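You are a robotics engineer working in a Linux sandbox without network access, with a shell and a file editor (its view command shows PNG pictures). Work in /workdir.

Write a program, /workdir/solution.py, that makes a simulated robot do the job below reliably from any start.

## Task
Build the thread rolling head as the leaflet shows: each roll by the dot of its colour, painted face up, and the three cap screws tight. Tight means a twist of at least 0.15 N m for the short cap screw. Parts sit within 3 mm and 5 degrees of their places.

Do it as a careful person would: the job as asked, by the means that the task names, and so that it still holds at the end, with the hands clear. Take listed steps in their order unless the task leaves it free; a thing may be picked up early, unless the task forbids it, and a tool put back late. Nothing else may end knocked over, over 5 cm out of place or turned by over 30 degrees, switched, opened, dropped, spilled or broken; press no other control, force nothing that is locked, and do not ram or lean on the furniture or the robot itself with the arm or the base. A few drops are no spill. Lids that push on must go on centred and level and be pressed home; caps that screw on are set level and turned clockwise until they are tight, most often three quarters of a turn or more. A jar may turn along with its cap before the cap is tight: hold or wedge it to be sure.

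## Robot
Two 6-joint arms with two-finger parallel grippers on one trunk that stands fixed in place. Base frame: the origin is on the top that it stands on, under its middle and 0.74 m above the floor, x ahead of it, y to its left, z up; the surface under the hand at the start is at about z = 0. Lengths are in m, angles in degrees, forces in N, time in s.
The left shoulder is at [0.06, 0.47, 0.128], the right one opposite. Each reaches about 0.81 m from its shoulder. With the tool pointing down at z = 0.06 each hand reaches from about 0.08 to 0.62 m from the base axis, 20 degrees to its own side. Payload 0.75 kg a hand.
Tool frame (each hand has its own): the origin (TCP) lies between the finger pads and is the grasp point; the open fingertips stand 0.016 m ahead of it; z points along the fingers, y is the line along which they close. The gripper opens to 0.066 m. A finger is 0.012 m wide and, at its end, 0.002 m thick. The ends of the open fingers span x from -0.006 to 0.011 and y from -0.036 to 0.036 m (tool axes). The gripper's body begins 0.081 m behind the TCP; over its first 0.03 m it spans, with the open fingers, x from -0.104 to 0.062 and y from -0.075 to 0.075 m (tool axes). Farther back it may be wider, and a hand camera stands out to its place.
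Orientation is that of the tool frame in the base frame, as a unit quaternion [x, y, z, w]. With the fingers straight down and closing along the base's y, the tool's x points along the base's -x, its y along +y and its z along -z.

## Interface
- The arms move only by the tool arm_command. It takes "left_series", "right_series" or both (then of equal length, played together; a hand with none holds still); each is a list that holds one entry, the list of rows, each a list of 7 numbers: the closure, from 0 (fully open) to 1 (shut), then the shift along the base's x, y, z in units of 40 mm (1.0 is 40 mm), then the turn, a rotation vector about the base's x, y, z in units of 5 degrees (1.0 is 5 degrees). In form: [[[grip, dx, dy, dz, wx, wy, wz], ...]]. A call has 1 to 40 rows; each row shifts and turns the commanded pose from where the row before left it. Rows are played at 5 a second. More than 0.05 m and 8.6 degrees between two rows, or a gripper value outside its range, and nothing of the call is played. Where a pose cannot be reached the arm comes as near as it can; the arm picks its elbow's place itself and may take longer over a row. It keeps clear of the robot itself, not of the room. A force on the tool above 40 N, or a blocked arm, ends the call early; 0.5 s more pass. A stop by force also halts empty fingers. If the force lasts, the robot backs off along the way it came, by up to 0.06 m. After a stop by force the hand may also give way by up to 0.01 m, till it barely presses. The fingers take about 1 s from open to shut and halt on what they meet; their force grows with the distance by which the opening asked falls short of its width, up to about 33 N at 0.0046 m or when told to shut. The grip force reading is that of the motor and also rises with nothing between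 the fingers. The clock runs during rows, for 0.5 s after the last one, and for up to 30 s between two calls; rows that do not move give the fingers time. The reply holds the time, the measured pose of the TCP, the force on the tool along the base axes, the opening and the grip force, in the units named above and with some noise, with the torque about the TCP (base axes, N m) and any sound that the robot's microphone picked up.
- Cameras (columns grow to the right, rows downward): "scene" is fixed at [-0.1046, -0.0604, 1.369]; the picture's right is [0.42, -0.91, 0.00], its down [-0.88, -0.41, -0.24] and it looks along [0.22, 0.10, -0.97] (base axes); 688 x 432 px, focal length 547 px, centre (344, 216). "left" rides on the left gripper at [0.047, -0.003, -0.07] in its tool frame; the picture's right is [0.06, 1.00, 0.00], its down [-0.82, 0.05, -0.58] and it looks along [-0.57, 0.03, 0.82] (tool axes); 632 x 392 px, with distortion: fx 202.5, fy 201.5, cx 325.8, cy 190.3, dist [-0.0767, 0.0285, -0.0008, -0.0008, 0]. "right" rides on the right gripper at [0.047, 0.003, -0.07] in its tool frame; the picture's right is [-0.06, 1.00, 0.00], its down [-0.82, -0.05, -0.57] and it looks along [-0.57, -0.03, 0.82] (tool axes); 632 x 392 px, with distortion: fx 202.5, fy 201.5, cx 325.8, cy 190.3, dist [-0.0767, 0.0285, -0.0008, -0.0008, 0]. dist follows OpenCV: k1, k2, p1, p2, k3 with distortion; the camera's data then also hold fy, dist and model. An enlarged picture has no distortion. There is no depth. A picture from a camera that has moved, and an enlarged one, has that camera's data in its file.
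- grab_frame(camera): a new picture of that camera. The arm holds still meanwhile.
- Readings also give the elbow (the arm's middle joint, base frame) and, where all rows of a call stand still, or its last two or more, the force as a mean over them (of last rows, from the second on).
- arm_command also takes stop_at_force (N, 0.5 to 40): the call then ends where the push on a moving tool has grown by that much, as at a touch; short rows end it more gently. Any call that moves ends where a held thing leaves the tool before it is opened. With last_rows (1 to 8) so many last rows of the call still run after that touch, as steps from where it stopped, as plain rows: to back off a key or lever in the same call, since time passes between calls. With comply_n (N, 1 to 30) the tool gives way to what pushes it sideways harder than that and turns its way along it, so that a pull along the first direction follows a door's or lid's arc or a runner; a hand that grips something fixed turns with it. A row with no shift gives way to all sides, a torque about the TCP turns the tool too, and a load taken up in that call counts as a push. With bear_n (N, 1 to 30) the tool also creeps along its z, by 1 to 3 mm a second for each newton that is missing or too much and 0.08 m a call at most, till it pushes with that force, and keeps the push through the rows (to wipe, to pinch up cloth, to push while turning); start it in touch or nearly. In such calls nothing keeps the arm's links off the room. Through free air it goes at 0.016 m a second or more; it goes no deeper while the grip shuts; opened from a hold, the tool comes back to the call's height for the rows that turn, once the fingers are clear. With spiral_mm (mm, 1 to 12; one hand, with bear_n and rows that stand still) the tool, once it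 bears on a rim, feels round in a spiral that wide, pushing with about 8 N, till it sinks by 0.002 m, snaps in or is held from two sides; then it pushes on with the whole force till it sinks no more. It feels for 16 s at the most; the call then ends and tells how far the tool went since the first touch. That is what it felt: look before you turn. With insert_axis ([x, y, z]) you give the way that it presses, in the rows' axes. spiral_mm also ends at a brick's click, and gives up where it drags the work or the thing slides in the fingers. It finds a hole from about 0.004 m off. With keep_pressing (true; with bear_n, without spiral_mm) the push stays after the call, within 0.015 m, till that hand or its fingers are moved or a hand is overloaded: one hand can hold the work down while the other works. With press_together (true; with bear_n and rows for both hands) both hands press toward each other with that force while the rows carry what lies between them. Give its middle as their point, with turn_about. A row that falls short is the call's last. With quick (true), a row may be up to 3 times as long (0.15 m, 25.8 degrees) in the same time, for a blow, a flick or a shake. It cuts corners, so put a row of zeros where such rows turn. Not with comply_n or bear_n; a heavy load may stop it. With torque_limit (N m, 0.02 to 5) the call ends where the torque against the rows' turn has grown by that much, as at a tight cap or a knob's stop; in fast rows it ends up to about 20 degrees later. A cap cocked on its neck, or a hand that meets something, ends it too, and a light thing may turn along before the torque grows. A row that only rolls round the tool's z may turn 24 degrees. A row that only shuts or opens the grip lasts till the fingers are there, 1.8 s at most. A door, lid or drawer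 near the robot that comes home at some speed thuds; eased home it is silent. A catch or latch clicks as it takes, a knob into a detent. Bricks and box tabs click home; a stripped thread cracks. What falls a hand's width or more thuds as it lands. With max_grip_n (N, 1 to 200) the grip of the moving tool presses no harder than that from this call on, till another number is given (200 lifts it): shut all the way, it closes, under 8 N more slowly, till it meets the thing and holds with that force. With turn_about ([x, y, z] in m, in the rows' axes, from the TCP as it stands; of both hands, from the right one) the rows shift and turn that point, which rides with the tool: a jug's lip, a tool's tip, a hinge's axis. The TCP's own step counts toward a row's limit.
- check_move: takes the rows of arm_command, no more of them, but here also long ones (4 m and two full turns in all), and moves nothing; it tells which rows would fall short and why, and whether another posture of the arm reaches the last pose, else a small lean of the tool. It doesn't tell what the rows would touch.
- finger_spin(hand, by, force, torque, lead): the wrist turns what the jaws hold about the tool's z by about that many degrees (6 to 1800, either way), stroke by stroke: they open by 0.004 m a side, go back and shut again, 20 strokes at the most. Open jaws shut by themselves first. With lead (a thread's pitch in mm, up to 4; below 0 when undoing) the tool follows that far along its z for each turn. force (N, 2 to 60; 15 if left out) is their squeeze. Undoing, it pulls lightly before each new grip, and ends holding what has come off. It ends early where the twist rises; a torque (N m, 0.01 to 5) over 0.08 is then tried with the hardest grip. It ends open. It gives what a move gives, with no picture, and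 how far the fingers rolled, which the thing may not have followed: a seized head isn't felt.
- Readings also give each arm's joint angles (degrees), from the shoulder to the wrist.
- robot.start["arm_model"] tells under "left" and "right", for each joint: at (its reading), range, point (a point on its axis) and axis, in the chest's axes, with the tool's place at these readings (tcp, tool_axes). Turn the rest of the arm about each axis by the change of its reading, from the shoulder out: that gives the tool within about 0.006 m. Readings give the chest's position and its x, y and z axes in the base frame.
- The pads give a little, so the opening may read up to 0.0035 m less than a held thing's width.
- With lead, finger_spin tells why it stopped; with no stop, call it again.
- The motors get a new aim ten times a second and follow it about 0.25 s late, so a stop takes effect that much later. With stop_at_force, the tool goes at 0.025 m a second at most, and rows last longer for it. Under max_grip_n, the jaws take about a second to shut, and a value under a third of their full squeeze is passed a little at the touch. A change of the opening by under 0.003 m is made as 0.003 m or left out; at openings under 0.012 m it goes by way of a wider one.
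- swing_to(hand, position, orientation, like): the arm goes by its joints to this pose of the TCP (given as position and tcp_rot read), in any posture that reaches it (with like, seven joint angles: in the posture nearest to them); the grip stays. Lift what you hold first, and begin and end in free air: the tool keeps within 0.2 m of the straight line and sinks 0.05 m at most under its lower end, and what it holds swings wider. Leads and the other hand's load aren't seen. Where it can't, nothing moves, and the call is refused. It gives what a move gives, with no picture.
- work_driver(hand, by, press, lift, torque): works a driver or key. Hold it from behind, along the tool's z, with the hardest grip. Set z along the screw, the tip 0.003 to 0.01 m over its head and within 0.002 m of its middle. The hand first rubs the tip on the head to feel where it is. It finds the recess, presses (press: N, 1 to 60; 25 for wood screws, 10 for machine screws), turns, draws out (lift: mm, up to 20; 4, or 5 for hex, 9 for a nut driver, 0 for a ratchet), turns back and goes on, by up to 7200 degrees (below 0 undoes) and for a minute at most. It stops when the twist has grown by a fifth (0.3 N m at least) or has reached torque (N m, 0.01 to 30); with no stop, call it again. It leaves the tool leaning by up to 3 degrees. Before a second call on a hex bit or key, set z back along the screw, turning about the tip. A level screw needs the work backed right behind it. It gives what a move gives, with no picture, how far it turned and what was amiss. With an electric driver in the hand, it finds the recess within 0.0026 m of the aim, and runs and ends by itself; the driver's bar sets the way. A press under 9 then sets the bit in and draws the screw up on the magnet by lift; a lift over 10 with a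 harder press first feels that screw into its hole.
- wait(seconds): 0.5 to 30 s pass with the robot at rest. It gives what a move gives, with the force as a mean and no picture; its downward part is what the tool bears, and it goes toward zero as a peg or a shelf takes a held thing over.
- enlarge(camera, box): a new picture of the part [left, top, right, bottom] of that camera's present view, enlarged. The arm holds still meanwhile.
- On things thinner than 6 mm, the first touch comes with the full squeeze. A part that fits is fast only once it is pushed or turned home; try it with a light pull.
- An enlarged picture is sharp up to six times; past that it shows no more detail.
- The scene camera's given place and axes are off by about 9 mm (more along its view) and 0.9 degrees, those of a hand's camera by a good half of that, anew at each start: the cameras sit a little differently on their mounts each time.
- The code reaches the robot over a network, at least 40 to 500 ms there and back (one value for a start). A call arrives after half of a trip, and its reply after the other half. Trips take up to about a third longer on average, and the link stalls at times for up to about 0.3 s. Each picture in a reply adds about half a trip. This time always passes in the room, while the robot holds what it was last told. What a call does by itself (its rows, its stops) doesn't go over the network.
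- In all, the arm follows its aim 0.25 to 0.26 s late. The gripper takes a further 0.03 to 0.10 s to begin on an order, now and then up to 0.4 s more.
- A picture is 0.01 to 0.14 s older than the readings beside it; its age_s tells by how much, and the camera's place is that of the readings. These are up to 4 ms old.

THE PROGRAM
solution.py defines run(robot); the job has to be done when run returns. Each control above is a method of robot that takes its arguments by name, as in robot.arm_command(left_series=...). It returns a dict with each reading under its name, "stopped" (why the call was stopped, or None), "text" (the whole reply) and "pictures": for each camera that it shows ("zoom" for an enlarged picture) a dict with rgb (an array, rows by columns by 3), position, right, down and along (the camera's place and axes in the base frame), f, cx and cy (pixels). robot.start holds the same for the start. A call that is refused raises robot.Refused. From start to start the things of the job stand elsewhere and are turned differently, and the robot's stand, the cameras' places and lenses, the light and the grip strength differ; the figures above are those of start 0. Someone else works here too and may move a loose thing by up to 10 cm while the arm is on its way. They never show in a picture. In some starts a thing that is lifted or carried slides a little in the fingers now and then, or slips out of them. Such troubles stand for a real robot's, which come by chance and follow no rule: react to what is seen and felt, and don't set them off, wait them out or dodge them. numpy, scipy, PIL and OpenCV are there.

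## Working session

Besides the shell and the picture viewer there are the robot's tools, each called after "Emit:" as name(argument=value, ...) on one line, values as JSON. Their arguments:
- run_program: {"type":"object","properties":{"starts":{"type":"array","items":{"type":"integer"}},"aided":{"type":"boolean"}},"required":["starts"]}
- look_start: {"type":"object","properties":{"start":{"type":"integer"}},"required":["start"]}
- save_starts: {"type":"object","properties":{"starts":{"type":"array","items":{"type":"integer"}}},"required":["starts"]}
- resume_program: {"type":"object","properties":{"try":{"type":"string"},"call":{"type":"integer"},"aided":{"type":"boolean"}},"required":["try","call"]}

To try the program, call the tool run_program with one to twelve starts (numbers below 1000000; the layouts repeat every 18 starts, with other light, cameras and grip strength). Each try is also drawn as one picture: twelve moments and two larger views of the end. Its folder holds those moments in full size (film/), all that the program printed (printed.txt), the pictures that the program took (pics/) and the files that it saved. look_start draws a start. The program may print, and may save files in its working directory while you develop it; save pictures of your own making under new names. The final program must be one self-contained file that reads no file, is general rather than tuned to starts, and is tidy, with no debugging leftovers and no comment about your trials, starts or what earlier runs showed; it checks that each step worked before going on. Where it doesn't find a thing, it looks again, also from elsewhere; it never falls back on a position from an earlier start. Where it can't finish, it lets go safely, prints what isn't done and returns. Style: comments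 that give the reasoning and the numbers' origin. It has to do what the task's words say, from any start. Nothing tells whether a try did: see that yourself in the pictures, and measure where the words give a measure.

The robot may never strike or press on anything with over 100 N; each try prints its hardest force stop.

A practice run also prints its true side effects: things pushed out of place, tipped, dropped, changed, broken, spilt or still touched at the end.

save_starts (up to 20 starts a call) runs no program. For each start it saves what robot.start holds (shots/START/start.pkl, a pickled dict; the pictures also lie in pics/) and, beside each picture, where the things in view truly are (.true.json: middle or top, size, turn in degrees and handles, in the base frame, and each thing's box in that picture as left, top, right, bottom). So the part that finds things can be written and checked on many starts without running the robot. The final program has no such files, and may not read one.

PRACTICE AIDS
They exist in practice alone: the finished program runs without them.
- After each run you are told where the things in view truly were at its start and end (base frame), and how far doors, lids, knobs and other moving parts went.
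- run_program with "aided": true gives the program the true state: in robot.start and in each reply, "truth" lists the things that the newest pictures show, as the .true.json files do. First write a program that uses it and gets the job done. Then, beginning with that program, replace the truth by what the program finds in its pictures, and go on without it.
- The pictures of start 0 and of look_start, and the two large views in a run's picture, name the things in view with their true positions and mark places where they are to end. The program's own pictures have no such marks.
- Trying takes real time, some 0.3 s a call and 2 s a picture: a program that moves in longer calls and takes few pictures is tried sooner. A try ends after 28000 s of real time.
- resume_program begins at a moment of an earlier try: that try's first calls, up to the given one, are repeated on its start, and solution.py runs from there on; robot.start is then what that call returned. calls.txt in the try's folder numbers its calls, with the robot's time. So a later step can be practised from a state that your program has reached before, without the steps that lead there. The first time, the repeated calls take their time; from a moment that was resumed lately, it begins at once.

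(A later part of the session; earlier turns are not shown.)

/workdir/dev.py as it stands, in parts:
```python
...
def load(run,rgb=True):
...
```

Emit:
run_program(starts=[36,37,38,39,40,41,42,43], aided=true)

```text
start 36: the program ran to its end; ended at 552 s after 417 calls; force stops 0; side effects: none; picture: runs/024_start36/film.png
truly, at the start (base frame, m): rolling head body middle [0.316, 0.064, 0.035], turned -87.0 degrees; roll spindle middle [0.425, 0.147, 0.036], turned -51.0 degrees; bronze thrust ring middle [0.194, 0.411, 0.004], turned -166.0 degrees; red thread roll middle [0.209, -0.097, 0.013], turned 80.0 degrees; roll spindle middle [0.452, 0.113, 0.036], turned -51.0 degrees; bronze thrust ring middle [0.491, 0.362, 0.004], turned -26.0 degrees; yellow thread roll middle [0.102, -0.143, 0.013], turned 123.0 degrees; roll spindle middle [0.48, 0.078, 0.036], turned -51.0 degrees; bronze thrust ring middle [0.33, 0.168, 0.004], turned 162.0 degrees; blue thread roll middle [0.329, -0.054, 0.013], turned 168.0 degrees; front plate middle [0.349, 0.452, 0.011], turned -18.0 degrees; short cap screw middle [0.411, -0.061, 0.019], turned -71.0 degrees; short cap screw middle [0.426, -0.103, 0.019], turned -71.0 degrees; short cap screw middle [0.333, -0.179, 0.005], turned -47.0 degrees; yellow hex key middle [0.454, -0.187, 0.065], turned 19.0 degrees; spindle block middle [0.452, 0.113, 0.011], turned -51.0 degrees
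truly, at the end (base frame, m): rolling head body middle [0.316, 0.064, 0.035], turned -87.0 degrees; roll spindle middle [0.288, 0.062, 0.052], turned -72.0 degrees; bronze thrust ring middle [0.194, 0.411, 0.004], turned -166.0 degrees; red thread roll middle [0.209, -0.097, 0.013], turned 80.0 degrees; roll spindle middle [0.328, 0.089, 0.052], turned -25.0 degrees; bronze thrust ring middle [0.491, 0.362, 0.004], turned -26.0 degrees; yellow thread roll middle [0.102, -0.143, 0.013], turned 123.0 degrees; roll spindle middle [0.36, 0.014, 0.007], turned -62.0 degrees; bronze thrust ring middle [0.33, 0.168, 0.004], turned 162.0 degrees; blue thread roll middle [0.329, -0.054, 0.013], turned 168.0 degrees; front plate middle [0.349, 0.452, 0.011], turned -18.0 degrees; short cap screw middle [0.411, -0.061, 0.019], turned -71.0 degrees; short cap screw middle [0.426, -0.103, 0.019], turned -71.0 degrees; short cap screw middle [0.333, -0.179, 0.005], turned -47.0 degrees; yellow hex key middle [0.454, -0.187, 0.065], turned 19.0 degrees
Trouble: dropped
Trouble: no way was found to bring the spindle to the head
Trouble: no way was found to bring the spindle to the head
Trouble: no way was found to bring the spindle to the head
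Trouble: no way was found to bring the spindle to the head
Trouble: no way was found to bring the spindle to the head
Trouble: no way was found to bring the spindle to the head
Trouble: no way was found to bring the spindle to the head
Trouble: no way was found to bring the spindle to the head
Not done: spindle 2 is not on; ring 1 is not on; ring 2 is not on; ring 3 is not on; red roll 1 is not on; blue roll 2 is not on; yellow roll 3 is not on; plate 1 is not on; screw 1 is not on; screw 2 is not on; screw 3 is not on; screw 1 is not tight; screw 2 is not tight; screw 3 is not tight

start 37: the program ran to its end; ended at 1155 s after 1108 calls; force stops 0; side effects: none; picture: runs/024_start37/film.png
truly, at the start (base frame, m): rolling head body middle [0.201, 0.254, 0.035], turned -133.0 degrees; roll spindle middle [0.347, 0.21, 0.036], turned -94.0 degrees; bronze thrust ring middle [0.373, 0.063, 0.004], turned -23.0 degrees; red thread roll middle [0.136, -0.07, 0.013], turned -174.0 degrees; roll spindle middle [0.344, 0.166, 0.036], turned -94.0 degrees; bronze thrust ring middle [0.278, 0.058, 0.004], turned 90.0 degrees; yellow thread roll middle [0.387, -0.224, 0.013], turned 101.0 degrees; roll spindle middle [0.341, 0.122, 0.036], turned -94.0 degrees; bronze thrust ring middle [0.249, 0.141, 0.004], turned 20.0 degrees; blue thread roll middle [0.174, 0.02, 0.013], turned -128.0 degrees; front plate middle [0.275, 0.427, 0.011], turned 158.0 degrees; short cap screw middle [0.446, 0.04, 0.005], turned -40.0 degrees; short cap screw middle [0.364, -0.007, 0.005], turned 132.0 degrees; short cap screw middle [0.459, -0.144, 0.005], turned -12.0 degrees; yellow hex key middle [0.313, -0.203, 0.065], turned 4.0 degrees; screw block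 middle [0.308, -0.137, 0.028], turned -86.0 degrees
truly, at the end (base frame, m): rolling head body middle [0.201, 0.254, 0.035], turned -133.0 degrees; roll spindle middle [0.195, 0.227, 0.052], turned -73.0 degrees; bronze thrust ring middle [0.373, 0.063, 0.004], turned -23.0 degrees; red thread roll middle [0.136, -0.07, 0.013], turned -174.0 degrees; roll spindle middle [0.168, 0.253, 0.041], turned -134.0 degrees; bronze thrust ring middle [0.278, 0.058, 0.004], turned 90.0 degrees; yellow thread roll middle [0.387, -0.224, 0.013], turned 101.0 degrees; roll spindle middle [0.228, 0.262, 0.052], turned -118.0 degrees; bronze thrust ring middle [0.249, 0.141, 0.004], turned 20.0 degrees; blue thread roll middle [0.174, 0.02, 0.013], turned -128.0 degrees; front plate middle [0.275, 0.427, 0.011], turned 158.0 degrees; short cap screw middle [0.446, 0.04, 0.005], turned -40.0 degrees; short cap screw middle [0.364, -0.007, 0.005], turned 132.0 degrees; short cap screw middle [0.459, -0.144, 0.005], turned -12.0 degrees; yellow hex key middle [0.313, -0.203, 0.065], turned 4.0 degrees; spindle block middle [0.344, 0.166, 0.011], turned -94.0 degrees
Trouble: dropped
Trouble: no spindle is to be seen
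Trouble: no spindle is to be seen
Trouble: no spindle is to be seen
Trouble: no spindle is to be seen
Trouble: no spindle is to be seen
Trouble: no spindle is to be seen
Trouble: no spindle is to be seen
Trouble: no spindle is to be seen
Trouble: no spindle is to be seen
Not done: spindle 1 is not on; ring 1 is not on; ring 2 is not on; ring 3 is not on; red roll 1 is not on; blue roll 2 is not on; yellow roll 3 is not on; plate 1 is not on; screw 1 is not on; screw 2 is not on; screw 3 is not on; screw 1 is not tight; screw 2 is not tight; screw 3 is not tight

start 38: the program ran to its end; ended at 1309 s after 792 calls; force stops 0; side effects: none; picture: runs/024_start38/film.png
truly, at the start (base frame, m): rolling head body middle [0.176, 0.084, 0.035], turned -132.0 degrees; roll spindle middle [0.317, 0.24, 0.036], turned -102.0 degrees; bronze thrust ring middle [0.255, 0.496, 0.004], turned -108.0 degrees; red thread roll middle [0.128, -0.227, 0.013], turned 156.0 degrees; roll spindle middle [0.308, 0.197, 0.036], turned -102.0 degrees; bronze thrust ring middle [0.386, 0.301, 0.004], turned -57.0 degrees; yellow thread roll middle [0.333, -0.299, 0.013], turned -156.0 degrees; roll spindle middle [0.299, 0.154, 0.036], turned -102.0 degrees; bronze thrust ring middle [0.141, 0.281, 0.004], turned 177.0 degrees; blue thread roll middle [0.135, -0.066, 0.013], turned -24.0 degrees; front plate middle [0.435, 0.403, 0.011], turned -31.0 degrees; short cap screw middle [0.174, -0.128, 0.005], turned 80.0 degrees; short cap screw middle [0.279, -0.097, 0.005], turned -92.0 degrees; short cap screw middle [0.319, -0.146, 0.005], turned -58.0 degrees; yellow hex key middle [0.373, -0.1, 0.065], turned 1.0 degrees; screw block middle [0.373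, -0.034, 0.028], turned -89.0 degrees
truly, at the end (base frame, m): rolling head body middle [0.202, 0.07, 0.035], turned -133.0 degrees; roll spindle middle [0.195, 0.043, 0.052], turned -73.0 degrees; bronze thrust ring middle [0.195, 0.043, 0.038], turned -136.0 degrees; red thread roll middle [0.182, 0.09, 0.056], turned 97.0 degrees; roll spindle middle [0.182, 0.089, 0.052], turned 160.0 degrees; bronze thrust ring middle [0.229, 0.079, 0.038], turned -86.0 degrees; yellow thread roll middle [0.229, 0.079, 0.056], turned -109.0 degrees; roll spindle middle [0.229, 0.079, 0.052], turned -118.0 degrees; bronze thrust ring middle [0.181, 0.089, 0.038], turned 130.0 degrees; blue thread roll middle [0.196, 0.043, 0.056], turned -18.0 degrees; front plate middle [0.379, 0.188, 0.02], turned -25.0 degrees; short cap screw middle [0.174, -0.128, 0.005], turned 80.0 degrees; short cap screw middle [0.279, -0.097, 0.005], turned -92.0 degrees; short cap screw middle [0.319, -0.146, 0.005], turned -58.0 degrees; spindle block middle [0.308, 0.197, 0.011], turned -102.0 degrees; yellow hex key middle [0.373, -0.1, 0.065], turned 1.0 degrees
Trouble: dropped
Trouble: dropped
Trouble: dropped
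Trouble: dropped
Trouble: the plate is not where it was
Trouble: the plate is not where it was
Trouble: the plate is not where it was
Trouble: the plate is not where it was
Trouble: the plate is not where it was
Trouble: the plate is not where it was
Trouble: the plate is not where it was
Trouble: the plate is not where it was
Not done: plate 1 is not on; screw 1 is not on; screw 2 is not on; screw 3 is not on; screw 1 is not tight; screw 2 is not tight; screw 3 is not tight

start 39: the program ran to its end; ended at 718 s after 430 calls; force stops 0; side effects: none; picture: runs/024_start39/film.png
truly, at the start (base frame, m): rolling head body middle [0.156, 0.161, 0.035], turned -110.0 degrees; roll spindle middle [0.417, 0.263, 0.036], turned -104.0 degrees; bronze thrust ring middle [0.19, 0.339, 0.004], turned -133.0 degrees; red thread roll middle [0.154, -0.174, 0.013], turned -14.0 degrees; roll spindle middle [0.406, 0.22, 0.036], turned -104.0 degrees; bronze thrust ring middle [0.184, 0.268, 0.004], turned 92.0 degrees; yellow thread roll middle [0.281, -0.141, 0.013], turned 140.0 degrees; roll spindle middle [0.396, 0.178, 0.036], turned -104.0 degrees; bronze thrust ring middle [0.288, 0.301, 0.004], turned -170.0 degrees; blue thread roll middle [0.157, 0.053, 0.013], turned -81.0 degrees; front plate middle [0.534, 0.382, 0.011], turned -150.0 degrees; short cap screw middle [0.359, 0.101, 0.005], turned -62.0 degrees; short cap screw middle [0.436, -0.03, 0.019], turned -91.0 degrees; short cap screw middle [0.41, -0.177, 0.005], turned 176.0 degrees; yellow hex key middle [0.435, -0.118, 0.065], turned -1.0 degrees; spindle block middle [0.406, 0.22, 0.011], turned -104.0 degrees
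truly, at the end (base frame, m): rolling head body middle [0.195, 0.168, 0.035], turned -110.0 degrees; roll spindle middle [0.169, 0.178, 0.052], turned 175.0 degrees; bronze thrust ring middle [0.19, 0.339, 0.004], turned -133.0 degrees; red thread roll middle [0.154, -0.174, 0.013], turned -14.0 degrees; roll spindle middle [0.214, 0.102, 0.007], turned -83.0 degrees; bronze thrust ring middle [0.184, 0.268, 0.004], turned 92.0 degrees; yellow thread roll middle [0.281, -0.141, 0.013], turned 140.0 degrees; roll spindle middle [0.217, 0.186, 0.052], turned -110.0 degrees; bronze thrust ring middle [0.288, 0.301, 0.004], turned -170.0 degrees; blue thread roll middle [0.157, 0.053, 0.013], turned -81.0 degrees; front plate middle [0.534, 0.382, 0.011], turned -150.0 degrees; short cap screw middle [0.359, 0.101, 0.005], turned -62.0 degrees; short cap screw middle [0.436, -0.03, 0.019], turned -91.0 degrees; short cap screw middle [0.41, -0.177, 0.005], turned 176.0 degrees; spindle block middle [0.406, 0.22, 0.011], turned -104.0 degrees; yellow hex key middle [0.435, -0.118, 0.065], turned -1.0 degrees
Trouble: dropped
Trouble: no way was found to bring the spindle to the head
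Trouble: no way was found to bring the spindle to the head
Trouble: no way was found to bring the spindle to the head
Trouble: no way was found to bring the spindle to the head
Trouble: no way was found to bring the spindle to the head
Trouble: no way was found to bring the spindle to the head
Trouble: no way was found to bring the spindle to the head
Trouble: no way was found to bring the spindle to the head
Not done: spindle 2 is not on; ring 1 is not on; ring 2 is not on; ring 3 is not on; red roll 1 is not on; blue roll 2 is not on; yellow roll 3 is not on; plate 1 is not on; screw 1 is not on; screw 2 is not on; screw 3 is not on; screw 1 is not tight; screw 2 is not tight; screw 3 is not tight

start 40: the program ran to its end; ended at 2136 s after 1723 calls; force stops 0; side effects: none; picture: runs/024_start40/film.png
truly, at the start (base frame, m): rolling head body middle [0.22, 0.111, 0.035], turned 35.0 degrees; roll spindle middle [0.476, 0.175, 0.036], turned -102.0 degrees; bronze thrust ring middle [0.31, 0.226, 0.004], turned 118.0 degrees; red thread roll middle [0.25, -0.118, 0.013], turned -105.0 degrees; roll spindle middle [0.466, 0.132, 0.036], turned -102.0 degrees; bronze thrust ring middle [0.1, 0.145, 0.004], turned -99.0 degrees; yellow thread roll middle [0.191, -0.268, 0.013], turned -162.0 degrees; roll spindle middle [0.457, 0.089, 0.036], turned -102.0 degrees; bronze thrust ring middle [0.23, 0.233, 0.004], turned -97.0 degrees; blue thread roll middle [0.173, -0.046, 0.013], turned 168.0 degrees; front plate middle [0.389, 0.364, 0.011], turned -159.0 degrees; short cap screw middle [0.227, -0.017, 0.005], turned 122.0 degrees; short cap screw middle [0.467, -0.073, 0.005], turned 46.0 degrees; short cap screw middle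 [0.479, -0.135, 0.005], turned -14.0 degrees; yellow hex key middle [0.365, -0.212, 0.065], turned -3.0 degrees; screw block middle [0.368, -0.146, 0.028], turned -93.0 degrees
truly, at the end (base frame, m): rolling head body middle [0.22, 0.111, 0.035], turned 35.0 degrees; roll spindle middle [0.192, 0.109, 0.052], turned -174.0 degrees; bronze thrust ring middle [0.232, 0.136, 0.038], turned 107.0 degrees; red thread roll middle [0.235, 0.087, 0.056], turned -146.0 degrees; roll spindle middle [0.232, 0.136, 0.052], turned -27.0 degrees; yellow thread roll middle [0.192, 0.109, 0.056], turned 174.0 degrees; roll spindle middle [0.236, 0.087, 0.052], turned 170.0 degrees; bronze thrust ring middle [0.192, 0.108, 0.038], turned -91.0 degrees; front plate middle [0.216, 0.104, 0.08], turned 155.0 degrees; short cap screw middle [0.265, 0.114, 0.071], turned -58.0 degrees; short cap screw middle [0.219, 0.085, 0.084], turned -82.0 degrees; short cap screw middle [0.201, 0.07, 0.079], turned -57.0 degrees; yellow hex key middle [0.365, -0.212, 0.065], turned -3.0 degrees; screw block middle [0.368, -0.146, 0.028], turned -93.0 degrees
Trouble: dropped
Trouble: dropped
Trouble: the left arm was stopped: stopped in row 6 (left hand): the held thing left the tool; the commanded pose is now the measured one
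Trouble: dropped
Trouble: the right arm was stopped: stopped in row 6 (right hand): the held thing left the tool; the commanded pose is now the measured one
Trouble: dropped
Trouble: dropped
Trouble: the screw catches on its way down
Trouble: the screw is not seated on the head
Trouble: no screw is to be seen
Trouble: no screw is to be seen
Trouble: no screw is to be seen
Trouble: no screw is to be seen
Trouble: no screw is to be seen
Trouble: no screw is to be seen
Trouble: the screw is not where it was
Trouble: no screw is to be seen
Trouble: the screw is not where it was
Not done: screw 1 is not on; screw 1 is not tight; screw 2 is not tight; screw 3 is not tight

start 41: the program ran to its end; ended at 3716 s after 1896 calls; force stops 0; side effects: none; picture: runs/024_start41/film.png
truly, at the start (base frame, m): rolling head body middle [0.161, 0.07, 0.035], turned 108.0 degrees; roll spindle middle [0.316, 0.196, 0.036], turned -94.0 degrees; bronze thrust ring middle [0.191, 0.366, 0.004], turned 0.0 degrees; red thread roll middle [0.203, -0.224, 0.013], turned -139.0 degrees; roll spindle middle [0.313, 0.152, 0.036], turned -94.0 degrees; bronze thrust ring middle [0.129, 0.179, 0.004], turned 148.0 degrees; yellow thread roll middle [0.16, -0.345, 0.013], turned 2.0 degrees; roll spindle middle [0.309, 0.108, 0.036], turned -94.0 degrees; bronze thrust ring middle [0.38, -0.057, 0.004], turned -176.0 degrees; blue thread roll middle [0.282, 0.005, 0.013], turned -125.0 degrees; front plate middle [0.356, 0.382, 0.011], turned -117.0 degrees; short cap screw middle [0.263, -0.059, 0.005], turned 49.0 degrees; short cap screw middle [0.362, -0.01, 0.005], turned -36.0 degrees; short cap screw middle [0.378, -0.151, 0.005], turned 114.0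 degrees; yellow hex key middle [0.32, -0.246, 0.065], turned 0.0 degrees; spindle block middle [0.313, 0.152, 0.011], turned -94.0 degrees
truly, at the end (base frame, m): rolling head body middle [0.186, 0.098, 0.035], turned 103.0 degrees; roll spindle middle [0.316, 0.196, 0.036], turned -94.0 degrees; bronze thrust ring middle [0.191, 0.366, 0.004], turned 0.0 degrees; red thread roll middle [0.203, -0.224, 0.013], turned -139.0 degrees; roll spindle middle [0.313, 0.152, 0.036], turned -94.0 degrees; bronze thrust ring middle [0.129, 0.179, 0.004], turned 148.0 degrees; yellow thread roll middle [0.16, -0.345, 0.013], turned 2.0 degrees; roll spindle middle [0.309, 0.108, 0.036], turned -94.0 degrees; bronze thrust ring middle [0.38, -0.057, 0.004], turned -176.0 degrees; blue thread roll middle [0.282, 0.005, 0.013], turned -125.0 degrees; front plate middle [0.356, 0.382, 0.011], turned -117.0 degrees; short cap screw middle [0.263, -0.059, 0.005], turned 49.0 degrees; short cap screw middle [0.362, -0.01, 0.005], turned -36.0 degrees; short cap screw middle [0.378, -0.151, 0.005], turned 114.0 degrees; yellow hex key middle [0.32, -0.246, 0.065], turned 0.0 degrees; screw block middle [0.32, -0.18, 0.028], turned -90.0 degrees
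Not done: spindle 1 is not on; spindle 2 is not on; spindle 3 is not on; ring 1 is not on; ring 2 is not on; ring 3 is not on; red roll 1 is not on; blue roll 2 is not on; yellow roll 3 is not on; plate 1 is not on; screw 1 is not on; screw 2 is not on; screw 3 is not on; screw 1 is not tight; screw 2 is not tight; screw 3 is not tight

start 42: the program ran to its end; ended at 1735 s after 1307 calls; force stops 0; side effects: none; picture: runs/024_start42/film.png
truly, at the start (base frame, m): rolling head body middle [0.292, 0.064, 0.035], turned -99.0 degrees; roll spindle middle [0.313, 0.288, 0.036], turned -73.0 degrees; bronze thrust ring middle [0.458, 0.205, 0.004], turned 76.0 degrees; red thread roll middle [0.177, 0.017, 0.013], turned -100.0 degrees; roll spindle middle [0.326, 0.246, 0.036], turned -73.0 degrees; bronze thrust ring middle [0.155, 0.181, 0.004], turned -17.0 degrees; yellow thread roll middle [0.286, -0.134, 0.013], turned 1.0 degrees; roll spindle middle [0.338, 0.204, 0.036], turned -73.0 degrees; bronze thrust ring middle [0.215, 0.334, 0.004], turned -51.0 degrees; blue thread roll middle [0.264, -0.061, 0.013], turned -19.0 degrees; front plate middle [0.467, 0.382, 0.011], turned -70.0 degrees; short cap screw middle [0.427, -0.014, 0.005], turned -1.0 degrees; short cap screw middle [0.37, -0.108, 0.019], turned -90.0 degrees; short cap screw middle [0.535, -0.08, 0.005], turned -107.0 degrees; yellow hex key middle [0.37, -0.196, 0.065], turned 0.0 degrees; screw block middle [0.37, -0.13, 0.028], turned -90.0 degrees
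truly, at the end (base frame, m): rolling head body middle [0.292, 0.064, 0.035], turned -99.0 degrees; roll spindle middle [0.31, 0.085, 0.052], turned -82.0 degrees; bronze thrust ring middle [0.31, 0.085, 0.038], turned 114.0 degrees; red thread roll middle [0.264, 0.068, 0.056], turned -147.0 degrees; roll spindle middle [0.264, 0.068, 0.052], turned -160.0 degrees; bronze thrust ring middle [0.264, 0.068, 0.038], turned -11.0 degrees; yellow thread roll middle [0.31, 0.085, 0.056], turned -25.0 degrees; roll spindle middle [0.301, 0.038, 0.052], turned -145.0 degrees; bronze thrust ring middle [0.301, 0.038, 0.038], turned -14.0 degrees; blue thread roll middle [0.301, 0.038, 0.056], turned 32.0 degrees; front plate middle [0.366, 0.156, 0.013], turned 36.0 degrees; short cap screw middle [0.427, -0.014, 0.005], turned -1.0 degrees; short cap screw middle [0.37, -0.108, 0.019], turned -90.0 degrees; short cap screw middle [0.535, -0.08, 0.005], turned -107.0 degrees; yellow hex key middle [0.37, -0.196, 0.065], turned 0.0 degrees; spindle block middle [0.325, 0.246, 0.011], turned -74.0 degrees
Trouble: dropped
Trouble: dropped
Trouble: dropped
Trouble: dropped
Trouble: no plate is to be seen
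Trouble: no plate is to be seen
Trouble: no plate is to be seen
Trouble: no plate is to be seen
Trouble: no plate is to be seen
Trouble: no plate is to be seen
Trouble: no plate is to be seen
Trouble: no plate is to be seen
Not done: plate 1 is not on; screw 1 is not on; screw 2 is not on; screw 3 is not on; screw 1 is not tight; screw 2 is not tight; screw 3 is not tight

start 43: the program ran to its end; ended at 1422 s after 919 calls; force stops 0; side effects: none; picture: runs/024_start43/film.png
truly, at the start (base frame, m): rolling head body middle [0.139, 0.272, 0.035], turned 140.0 degrees; roll spindle middle [0.384, 0.114, 0.036], turned -83.0 degrees; bronze thrust ring middle [0.201, 0.134, 0.004], turned 175.0 degrees; red thread roll middle [0.115, -0.202, 0.013], turned -95.0 degrees; roll spindle middle [0.389, 0.07, 0.036], turned -83.0 degrees; bronze thrust ring middle [0.244, 0.064, 0.004], turned -152.0 degrees; yellow thread roll middle [0.144, -0.262, 0.013], turned 93.0 degrees; roll spindle middle [0.395, 0.026, 0.036], turned -83.0 degrees; bronze thrust ring middle [0.243, -0.012, 0.004], turned -11.0 degrees; blue thread roll middle [0.247, -0.127, 0.013], turned -80.0 degrees; front plate middle [0.333, 0.275, 0.011], turned -44.0 degrees; short cap screw middle [0.197, -0.121, 0.005], turned -39.0 degrees; short cap screw middle [0.383, -0.189, 0.005], turned 1.0 degrees; short cap screw middle [0.247, -0.248, 0.005], turned 29.0 degrees; yellow hex key middle [0.32, -0.246, 0.065], turned 0.0 degrees; spindle block middle [0.389, 0.07, 0.011], turned -83.0 degrees
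truly, at the end (base frame, m): rolling head body middle [0.139, 0.272, 0.035], turned 140.0 degrees; roll spindle middle [0.112, 0.276, 0.052], turned -88.0 degrees; bronze thrust ring middle [0.111, 0.276, 0.038], turned 174.0 degrees; red thread roll middle [0.157, 0.293, 0.056], turned -122.0 degrees; roll spindle middle [0.149, 0.245, 0.052], turned 17.0 degrees; bronze thrust ring middle [0.149, 0.245, 0.038], turned 152.0 degrees; yellow thread roll middle [0.149, 0.245, 0.056], turned -67.0 degrees; roll spindle middle [0.157, 0.293, 0.052], turned -174.0 degrees; bronze thrust ring middle [0.157, 0.293, 0.038], turned 1.0 degrees; blue thread roll middle [0.111, 0.276, 0.056], turned -152.0 degrees; front plate middle [0.136, 0.278, 0.08], turned 21.0 degrees; short cap screw middle [0.11, 0.237, 0.079], turned -71.0 degrees; short cap screw middle [0.07, 0.217, 0.005], turned 98.0 degrees; short cap screw middle [0.184, 0.264, 0.079], turned -72.0 degrees; yellow hex key middle [0.32, -0.246, 0.065], turned 0.0 degrees; screw block middle [0.32, -0.18, 0.028], turned -90.0 degrees
Trouble: dropped
Trouble: dropped
Trouble: the fingers missed the ring
Trouble: dropped
Trouble: dropped
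Trouble: dropped
Trouble: no way was found to bring the screw to the head
Trouble: no way was found to bring the screw to the head
Trouble: no way was found to bring the screw to the head
Trouble: no way was found to bring the screw to the head
Trouble: no way was found to bring the screw to the head
Trouble: no way was found to bring the screw to the head
Trouble: no way was found to bring the screw to the head
Trouble: no way was found to bring the screw to the head
Trouble: no way was found to bring the screw to the head
Not done: screw 3 is not on; screw 1 is not tight; screw 2 is not tight; screw 3 is not tight
```

```bash
cd /workdir && for r in runs/024_*; do echo "== $r"; grep "DROP\|^\[[0-9 s]*\] fallen\|hand over" $r/say.txt | awk '!s[$3 $4]++ || /DROP/' | cut -c1-230; done; grep "draw out" runs/024_start41/say.txt | head -4; grep -A12 "draw out" runs/024_start41/say.txt | sed -n 1,26p | cut -c1-120; python3 - <<'E'
import pickle,glob,numpy as np
for run in sorted(glob.glob('runs/0[12]*')):
    try: lg,notes=pickle.load(open(run+'/log.pkl','rb'))
    except: continue
    for i,(n,kw,r,tag) in enumerate(lg):
        if 'left the tool' in (r.get('stopped') or ''):
            h='left' if 'left_series' in kw else 'right'
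            j=max(k for k in range(i) if lg[k][0]=='arm_command' and h+'_series' in lg[k][1] and lg[k][1][h+'_series'][0][0][0]<1)+1
            print(run,i,tag,r['stopped'][:17],len(kw[h+'_series'][0]),'calls since shut',i-j,'dt',round(r['time_s']-lg[j][2]['time_s'],1),'from',lg[j][2][h+'_position'],'at',r[h+'_position'])
E
```

```text
== runs/024_start36
[117 189s] DROP spindle 7 8 [338.   11.7 145.8] [([0.288, 0.062, 0.052], 0), ([0.328, 0.089, 0.052], 0), ([0.36, 0.014, 0.007], 90)]
[153 232s] fallen spindle 2 [358.   10.7   7. ] [0.9 0.5 0. ] 1.0
== runs/024_start37
[91 136s] DROP spindle 11 15 [160.4 268.6 117.6] [([0.347, 0.21, 0.036], 0), ([0.196, 0.236, 0.065], 0), ([0.228, 0.262, 0.052], 0)]
== runs/024_start38
[83 152s] DROP spindle 6 11 [218.  155.1  94. ] [([0.317, 0.24, 0.036], 0), ([0.218, 0.156, 0.007], 90), ([0.299, 0.154, 0.036], 0)]
[120 204s] fallen spindle 4 [220.6 150.7   7. ] [0.9 0.3 0. ] 1.0
[165 284s] hand over spindle left 12.9 [220.6 150.7   7. ] [280. -20.  -0.] [0. 0. 1.]
[239 430s] DROP ring 8 15 [174.8 112.1 121. ] [([0.255, 0.496, 0.004], 0), ([0.229, 0.078, 0.038], 0), ([0.173, 0.14, 0.004], 0)]
[351 630s] DROP blue roll 6 7 [138.3  22.6 132.9] [([0.195, 0.043, 0.052], 0), ([0.182, 0.09, 0.056], 0), ([0.182, 0.089, 0.052], 178), ([0.333, -0.299, 0.013], 0), ([0.229, 0.078, 0.052], 0), ([0.135, 0.008, 0.013], 0)]
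[442 788s] DROP plate 12 20 [344.6 135.6 125. ] [([0.379, 0.188, 0.02], 15)]
== runs/024_start39
[128 250s] DROP spindle 12 13 [188.3  90.7 104.5] [([0.169, 0.178, 0.052], 0), ([0.214, 0.102, 0.007], 90), ([0.217, 0.186, 0.052], 0)]
[165 307s] fallen spindle 2 [210.2 100.3   7. ] [1.  0.2 0. ] 1.0
== runs/024_start40
[91 143s] DROP spindle 4 14 [405.5  95.5  85.7] [([0.192, 0.108, 0.052], 0), ([0.382, 0.168, 0.007], 90), ([0.457, 0.089, 0.036], 0)]
[128 187s] fallen spindle 8 [377.9 163.    7. ] [0.4 0.9 0. ] 1.0
[185 287s] DROP ring 3 12 [238.9 201.1  89.3] [([0.31, 0.226, 0.004], 0), ([0.1, 0.145, 0.004], 0), ([0.231, 0.233, 0.004], 0)]
[362 556s] DROP blue roll 10 11 [302.4 112.3 135. ] [([0.192, 0.109, 0.052], 2), ([0.236, 0.087, 0.056], 0), ([0.232, 0.136, 0.052], 180), ([0.191, -0.268, 0.013], 0), ([0.236, 0.087, 0.052], 1), ([0.375, 0.156, 0.013], 0)]
[491 745s] DROP plate 4 18 [368.4 279.4  74.2] [([0.378, 0.319, 0.011], 0)]
[556 842s] DROP screw 25 28 [175.8  85.3 135.1] [([0.227, -0.017, 0.005], 80), ([0.219, 0.085, 0.084], 74), ([0.479, -0.135, 0.005], 81)]
[953 1306s] hand over screw right 14.23 [ 470.4 -140.8    6.1] [309.8  49.8   4. ] [-0.7 -0.7  0.2]
== runs/024_start41
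== runs/024_start42
[116 199s] DROP spindle 7 16 [347.  103.6 147.9] [([0.31, 0.085, 0.052], 0), ([0.264, 0.069, 0.052], 0), ([0.373, 0.162, 0.007], 90)]
[156 249s] fallen spindle 2 [377.8 164.3   7. ] [ 0.8 -0.6  0. ] 1.0
[156 249s] hand over spindle left 14.04 [377.8 164.3   7. ] [420.  60.  -0.] [0. 0. 1.]
[227 389s] DROP ring 9 12 [357.1  53.5 144.2] [([0.394, 0.085, 0.004], 0), ([0.264, 0.068, 0.038], 0), ([0.215, 0.334, 0.004], 0)]
[314 532s] DROP red roll 4 6 [230.6  23.2 124.3] [([0.311, 0.085, 0.052], 3), ([0.207, 0.037, 0.013], 0), ([0.264, 0.068, 0.052], 0), ([0.286, -0.134, 0.013], 0), ([0.301, 0.038, 0.052], 0), ([0.264, -0.061, 0.013], 0)]
[423 717s] DROP plate 16 18 [330.6  66.5 167. ] [([0.366, 0.156, 0.013], 169)]
== runs/024_start43
[70 111s] DROP spindle 4 15 [341.  167.9 110.9] [([0.368, 0.191, 0.007], 90), ([0.389, 0.07, 0.036], 0), ([0.395, 0.026, 0.036], 0)]
[107 159s] fallen spindle 8 [368.2 193.7   7. ] [ 0.2 -1.   0. ] 1.0
[153 244s] hand over spindle left 15.27 [368.2 193.7   7. ] [320.  -0.  -0.] [0. 0. 1.]
[200 340s] DROP ring 7 17 [261.9 143.2 119.9] [([0.201, 0.134, 0.004], 0), ([0.244, 0.064, 0.004], 0), ([0.263, 0.091, 0.004], 0)]
[419 721s] DROP yellow roll 4 12 [229.5  91.3 102.5] [([0.111, 0.276, 0.052], 1), ([0.157, 0.293, 0.056], 0), ([0.149, 0.245, 0.052], 0), ([0.259, 0.064, 0.013], 0), ([0.157, 0.293, 0.052], 0), ([0.111, 0.276, 0.056], 0)]
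[485 823s] DROP plate 3 10 [266.2 256.5  98.2] [([0.306, 0.269, 0.011], 0)]
[564 960s] DROP screw 13 17 [108.4 235.7 137. ] [([0.197, -0.121, 0.005], 81), ([0.07, 0.217, 0.005], 81), ([0.247, -0.248, 0.005], 81)]
[59 100s] draw out [30.4 30.4  0. ] inf 1.78 1.17
[73 145s] draw out [ 5.5  3.4 -0. ] 4.0 1.78 0.73
[87 175s] draw out [ 5.6  3.  -0. ] 4.0 1.78 0.73
[101 204s] draw out [ 5.6  3.  -0. ] 4.0 1.78 0.73
[59 100s] draw out [30.4 30.4  0. ] inf 1.78 1.17
[61 113s]   head 0.95 0.9 [0.3 0.2 0.6] [ 0.   0.  -0.1]
[63 118s]     trim -0.99 [ 1.  -0.1 -0.1]
[65 123s]     down [-0.1 -0.3 -0.9] [-75.2  24.5  93.   -0.1  70.7 -13.1]
[66 128s]   pulled [12.5  6.7 -3.1] [-2.9 -7.9 -2.8]
[67 131s]   pulled [12.6  7.  -1.9] [-8.5 -5.8  7.9]
[68 134s]   pulled [ 2.3  2.6 -1.6] [-7.6 -7.1 13.2]
[69 138s]   pulled [ 2.3  2.7 -1.4] [ -7.9 -10.9  13.5]
[73 145s]   head 0.96 0.92 [-3.5 -1.  -0. ] [ 0.  -0.  -4.8]
[73 145s] draw out [ 5.5  3.4 -0. ] 4.0 1.78 0.73
[75 147s]   head 0.96 0.93 [-0.   0.3  0.1] [-0. -0.  0.]
[77 153s]     trim -0.62 [0.6 0.1 0.4]
[79 157s]     down [ 0.6  0.2 -0.6] [-71.8  16.6 105.2   2.1  59.    4.5]
[80 160s]   pulled [ 4.8  2.4 -0.9] [ 0.1 -7.1 -2.2]
[81 162s]   pulled [ 4.8  2.5 -0.8] [-3.  -2.9  5.7]
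[82 165s]   pulled [ 4.8  2.5 -0.9] [-4.3 -5.   6.9]
[83 168s]   pulled [ 4.8  2.5 -0.9] [-6.4 -3.8  6.4]
[87 175s]   head 0.96 0.93 [-0.7 -0.9 -0.1] [0. 0. 0.]
[87 175s] draw out [ 5.6  3.  -0. ] 4.0 1.78 0.73
[89 177s]   head 0.95 0.93 [ 0.   0.  -0.1] [0. 0. 0.]
[91 182s]     trim -0.07 [0.  0.1 1.1]
[93 187s]     down [ 0.1 -0.3 -0.9] [-71.8  16.8 105.    1.9  59.2   4.3]
[94 189s]   pulled [ 3.2  2.8 -0.5] [ 0.  -8.  -2.8]
[95 191s]   pulled [ 3.5  2.3 -1.1] [-0.7 -9.5 -2. ]
[96 194s]   pulled [ 3.7  2.4 -0.8] [-2.2 -5.5  9.7]
[97 196s]   pulled [ 3.7  2.5 -0.9] [-5.  -6.2 10.7]
runs/017_start2 447 tighten stopped in row 40 40 calls since shut 1 dt 12.6 from [0.2307, 0.0481, 0.0955] at [0.2351, 0.0474, 0.0965]
runs/017_start2 500 tighten stopped in row 11 40 calls since shut 1 dt 3.2 from [0.2039, 0.1277, 0.0964] at [0.1964, 0.1238, 0.0967]
runs/017_start6 498 tighten stopped in row 1  1 calls since shut 2 dt 13.2 from [0.2598, 0.0279, 0.0973] at [0.2634, 0.028, 0.097]
runs/017_start7 264 blue roll stopped in row 5  20 calls since shut 2 dt 4.9 from [0.2463, -0.1251, 0.0322] at [0.2481, -0.0426, 0.1137]
runs/017_start8 418 tighten stopped in row 19 40 calls since shut 1 dt 5.5 from [0.3341, 0.0536, 0.0959] at [0.3315, 0.0527, 0.0959]
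runs/017_start9 261 plate stopped in row 14 19 calls since shut 2 dt 6.7 from [0.0509, 0.3025, 0.0237] at [0.1531, 0.0986, 0.1022]
runs/023_start19 127 ring stopped in row 7  9 calls since shut 1 dt 1.8 from [0.3775, 0.0633, 0.0172] at [0.3771, 0.0642, 0.0451]
runs/023_start20 607 tighten stopped in row 2  2 calls since shut 7 dt 15.8 from [0.1652, 0.0649, 0.0953] at [0.1541, 0.0609, 0.0957]
runs/023_start20 637 tighten stopped in row 15 32 calls since shut 1 dt 3.9 from [0.1686, 0.0579, 0.0956] at [0.1799, 0.0548, 0.097]
runs/023_start20 679 tighten stopped in row 2  2 calls since shut 7 dt 15.9 from [0.1656, 0.0624, 0.0965] at [0.1542, 0.0598, 0.0959]
runs/023_start22 261 plate stopped in row 7  9 calls since shut 1 dt 1.7 from [0.3876, 0.3692, 0.0276] at [0.3881, 0.3697, 0.0575]
runs/023_start23 584 tighten stopped in row 19 32 calls since shut 1 dt 4.8 from [0.2257, 0.073, 0.0953] at [0.2337, 0.0656, 0.096]
runs/023_start23 747 tighten stopped in row 19 32 calls since shut 1 dt 4.4 from [0.2052, 0.1562, 0.0955] at [0.2103, 0.1479, 0.0965]
runs/023_start25 161 spindle stopped in row 5  21 calls since shut 2 dt 4.7 from [0.3941, 0.0264, 0.0522] at [0.3311, 0.0457, 0.1274]
runs/023_start26 554 tighten stopped in row 2  2 calls since shut 12 dt 18.7 from [0.4102, 0.0621, 0.0973] at [0.4145, 0.0611, 0.0963]
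runs/023_start26 597 tighten stopped in row 3  32 calls since shut 1 dt 1.4 from [0.4052, 0.0636, 0.1002] at [0.4047, 0.0635, 0.1006]
runs/023_start27 304 plate stopped in row 6  19 calls since shut 2 dt 4.8 from [0.051, 0.3027, 0.0238] at [0.078, 0.2401, 0.0587]
runs/023_start28 497 tighten stopped in row 2  2 calls since shut 2 dt 8.7 from [0.2222, 0.1184, 0.0963] at [0.2107, 0.1116, 0.0969]
runs/023_start29 742 tighten stopped in row 2  2 calls since shut 5 dt 11.7 from [0.2166, 0.0849, 0.0982] at [0.2056, 0.0787, 0.0977]
runs/024_start40 321 blue roll stopped in row 6  9 calls since shut 1 dt 1.5 from [0.1765, -0.0468, 0.0312] at [0.1761, -0.0478, 0.0598]
runs/024_start40 426 yellow roll stopped in row 6  23 calls since shut 2 dt 4.7 from [0.1903, -0.267, 0.0307] at [0.1968, -0.1604, 0.0847]
```

```bash
cd /workdir; ls; wc -l src/*.py; cat build.sh
```

```text
__pycache__
a1.py
a10.py
a11.py
a12.py
a13.py
a14.py
a15.py
a16.py
a17.py
a18.py
a19.py
a2.py
a3.py
a4.py
a5.py
a6.py
a7.py
a8.py
a9.py
build.sh
dev.py
ev.py
fs.py
kk.py
lib.py
ln.py
ln2.py
m_cal.py
m_chk.py
m_col.py
m_drop.py
m_job.py
m_mot.py
m_ramp.py
m_sur.py
m_tq.py
meas.py
mo.py
mo2.py
mo3.py
mo4.py
mo5.py
mo6.py
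mo7.py
mont.py
off.py
off2.py
pics
pl.py
pv.py
replay.py
runs
shots
solution.py
src
src_017
src_023
start0
sub.py
t1.py
t2.py
t3.py
tw.py
tw2.py
v
vis0.py
viz.py
   170 src/p0_head.py
   322 src/p1_arm.py
   294 src/p2_vision.py
   176 src/p3_shapes.py
   171 src/p4_find.py
   134 src/p5_bench.py
   145 src/p6_plan.py
   164 src/p7_look.py
   255 src/p8_handle.py
    58 src/p8r_recover.py
    87 src/p8t_turn.py
   218 src/p9_job.py
  2194 total
#!/bin/bash
# build.sh MAIN  -> dev solution.py ; lib.py always holds the parts without main
cat src/p*.py > lib.py
{ cat lib.py; cat $1; cat <<'E'


_run = run
def run(robot):
    import sys; sys.path.insert(0, '/workdir')
    from dev import Log
    robot = Log(robot)
    try: _run(robot)
    finally: robot.save()
E
} > solution.py; python3 -c "import solution"
```

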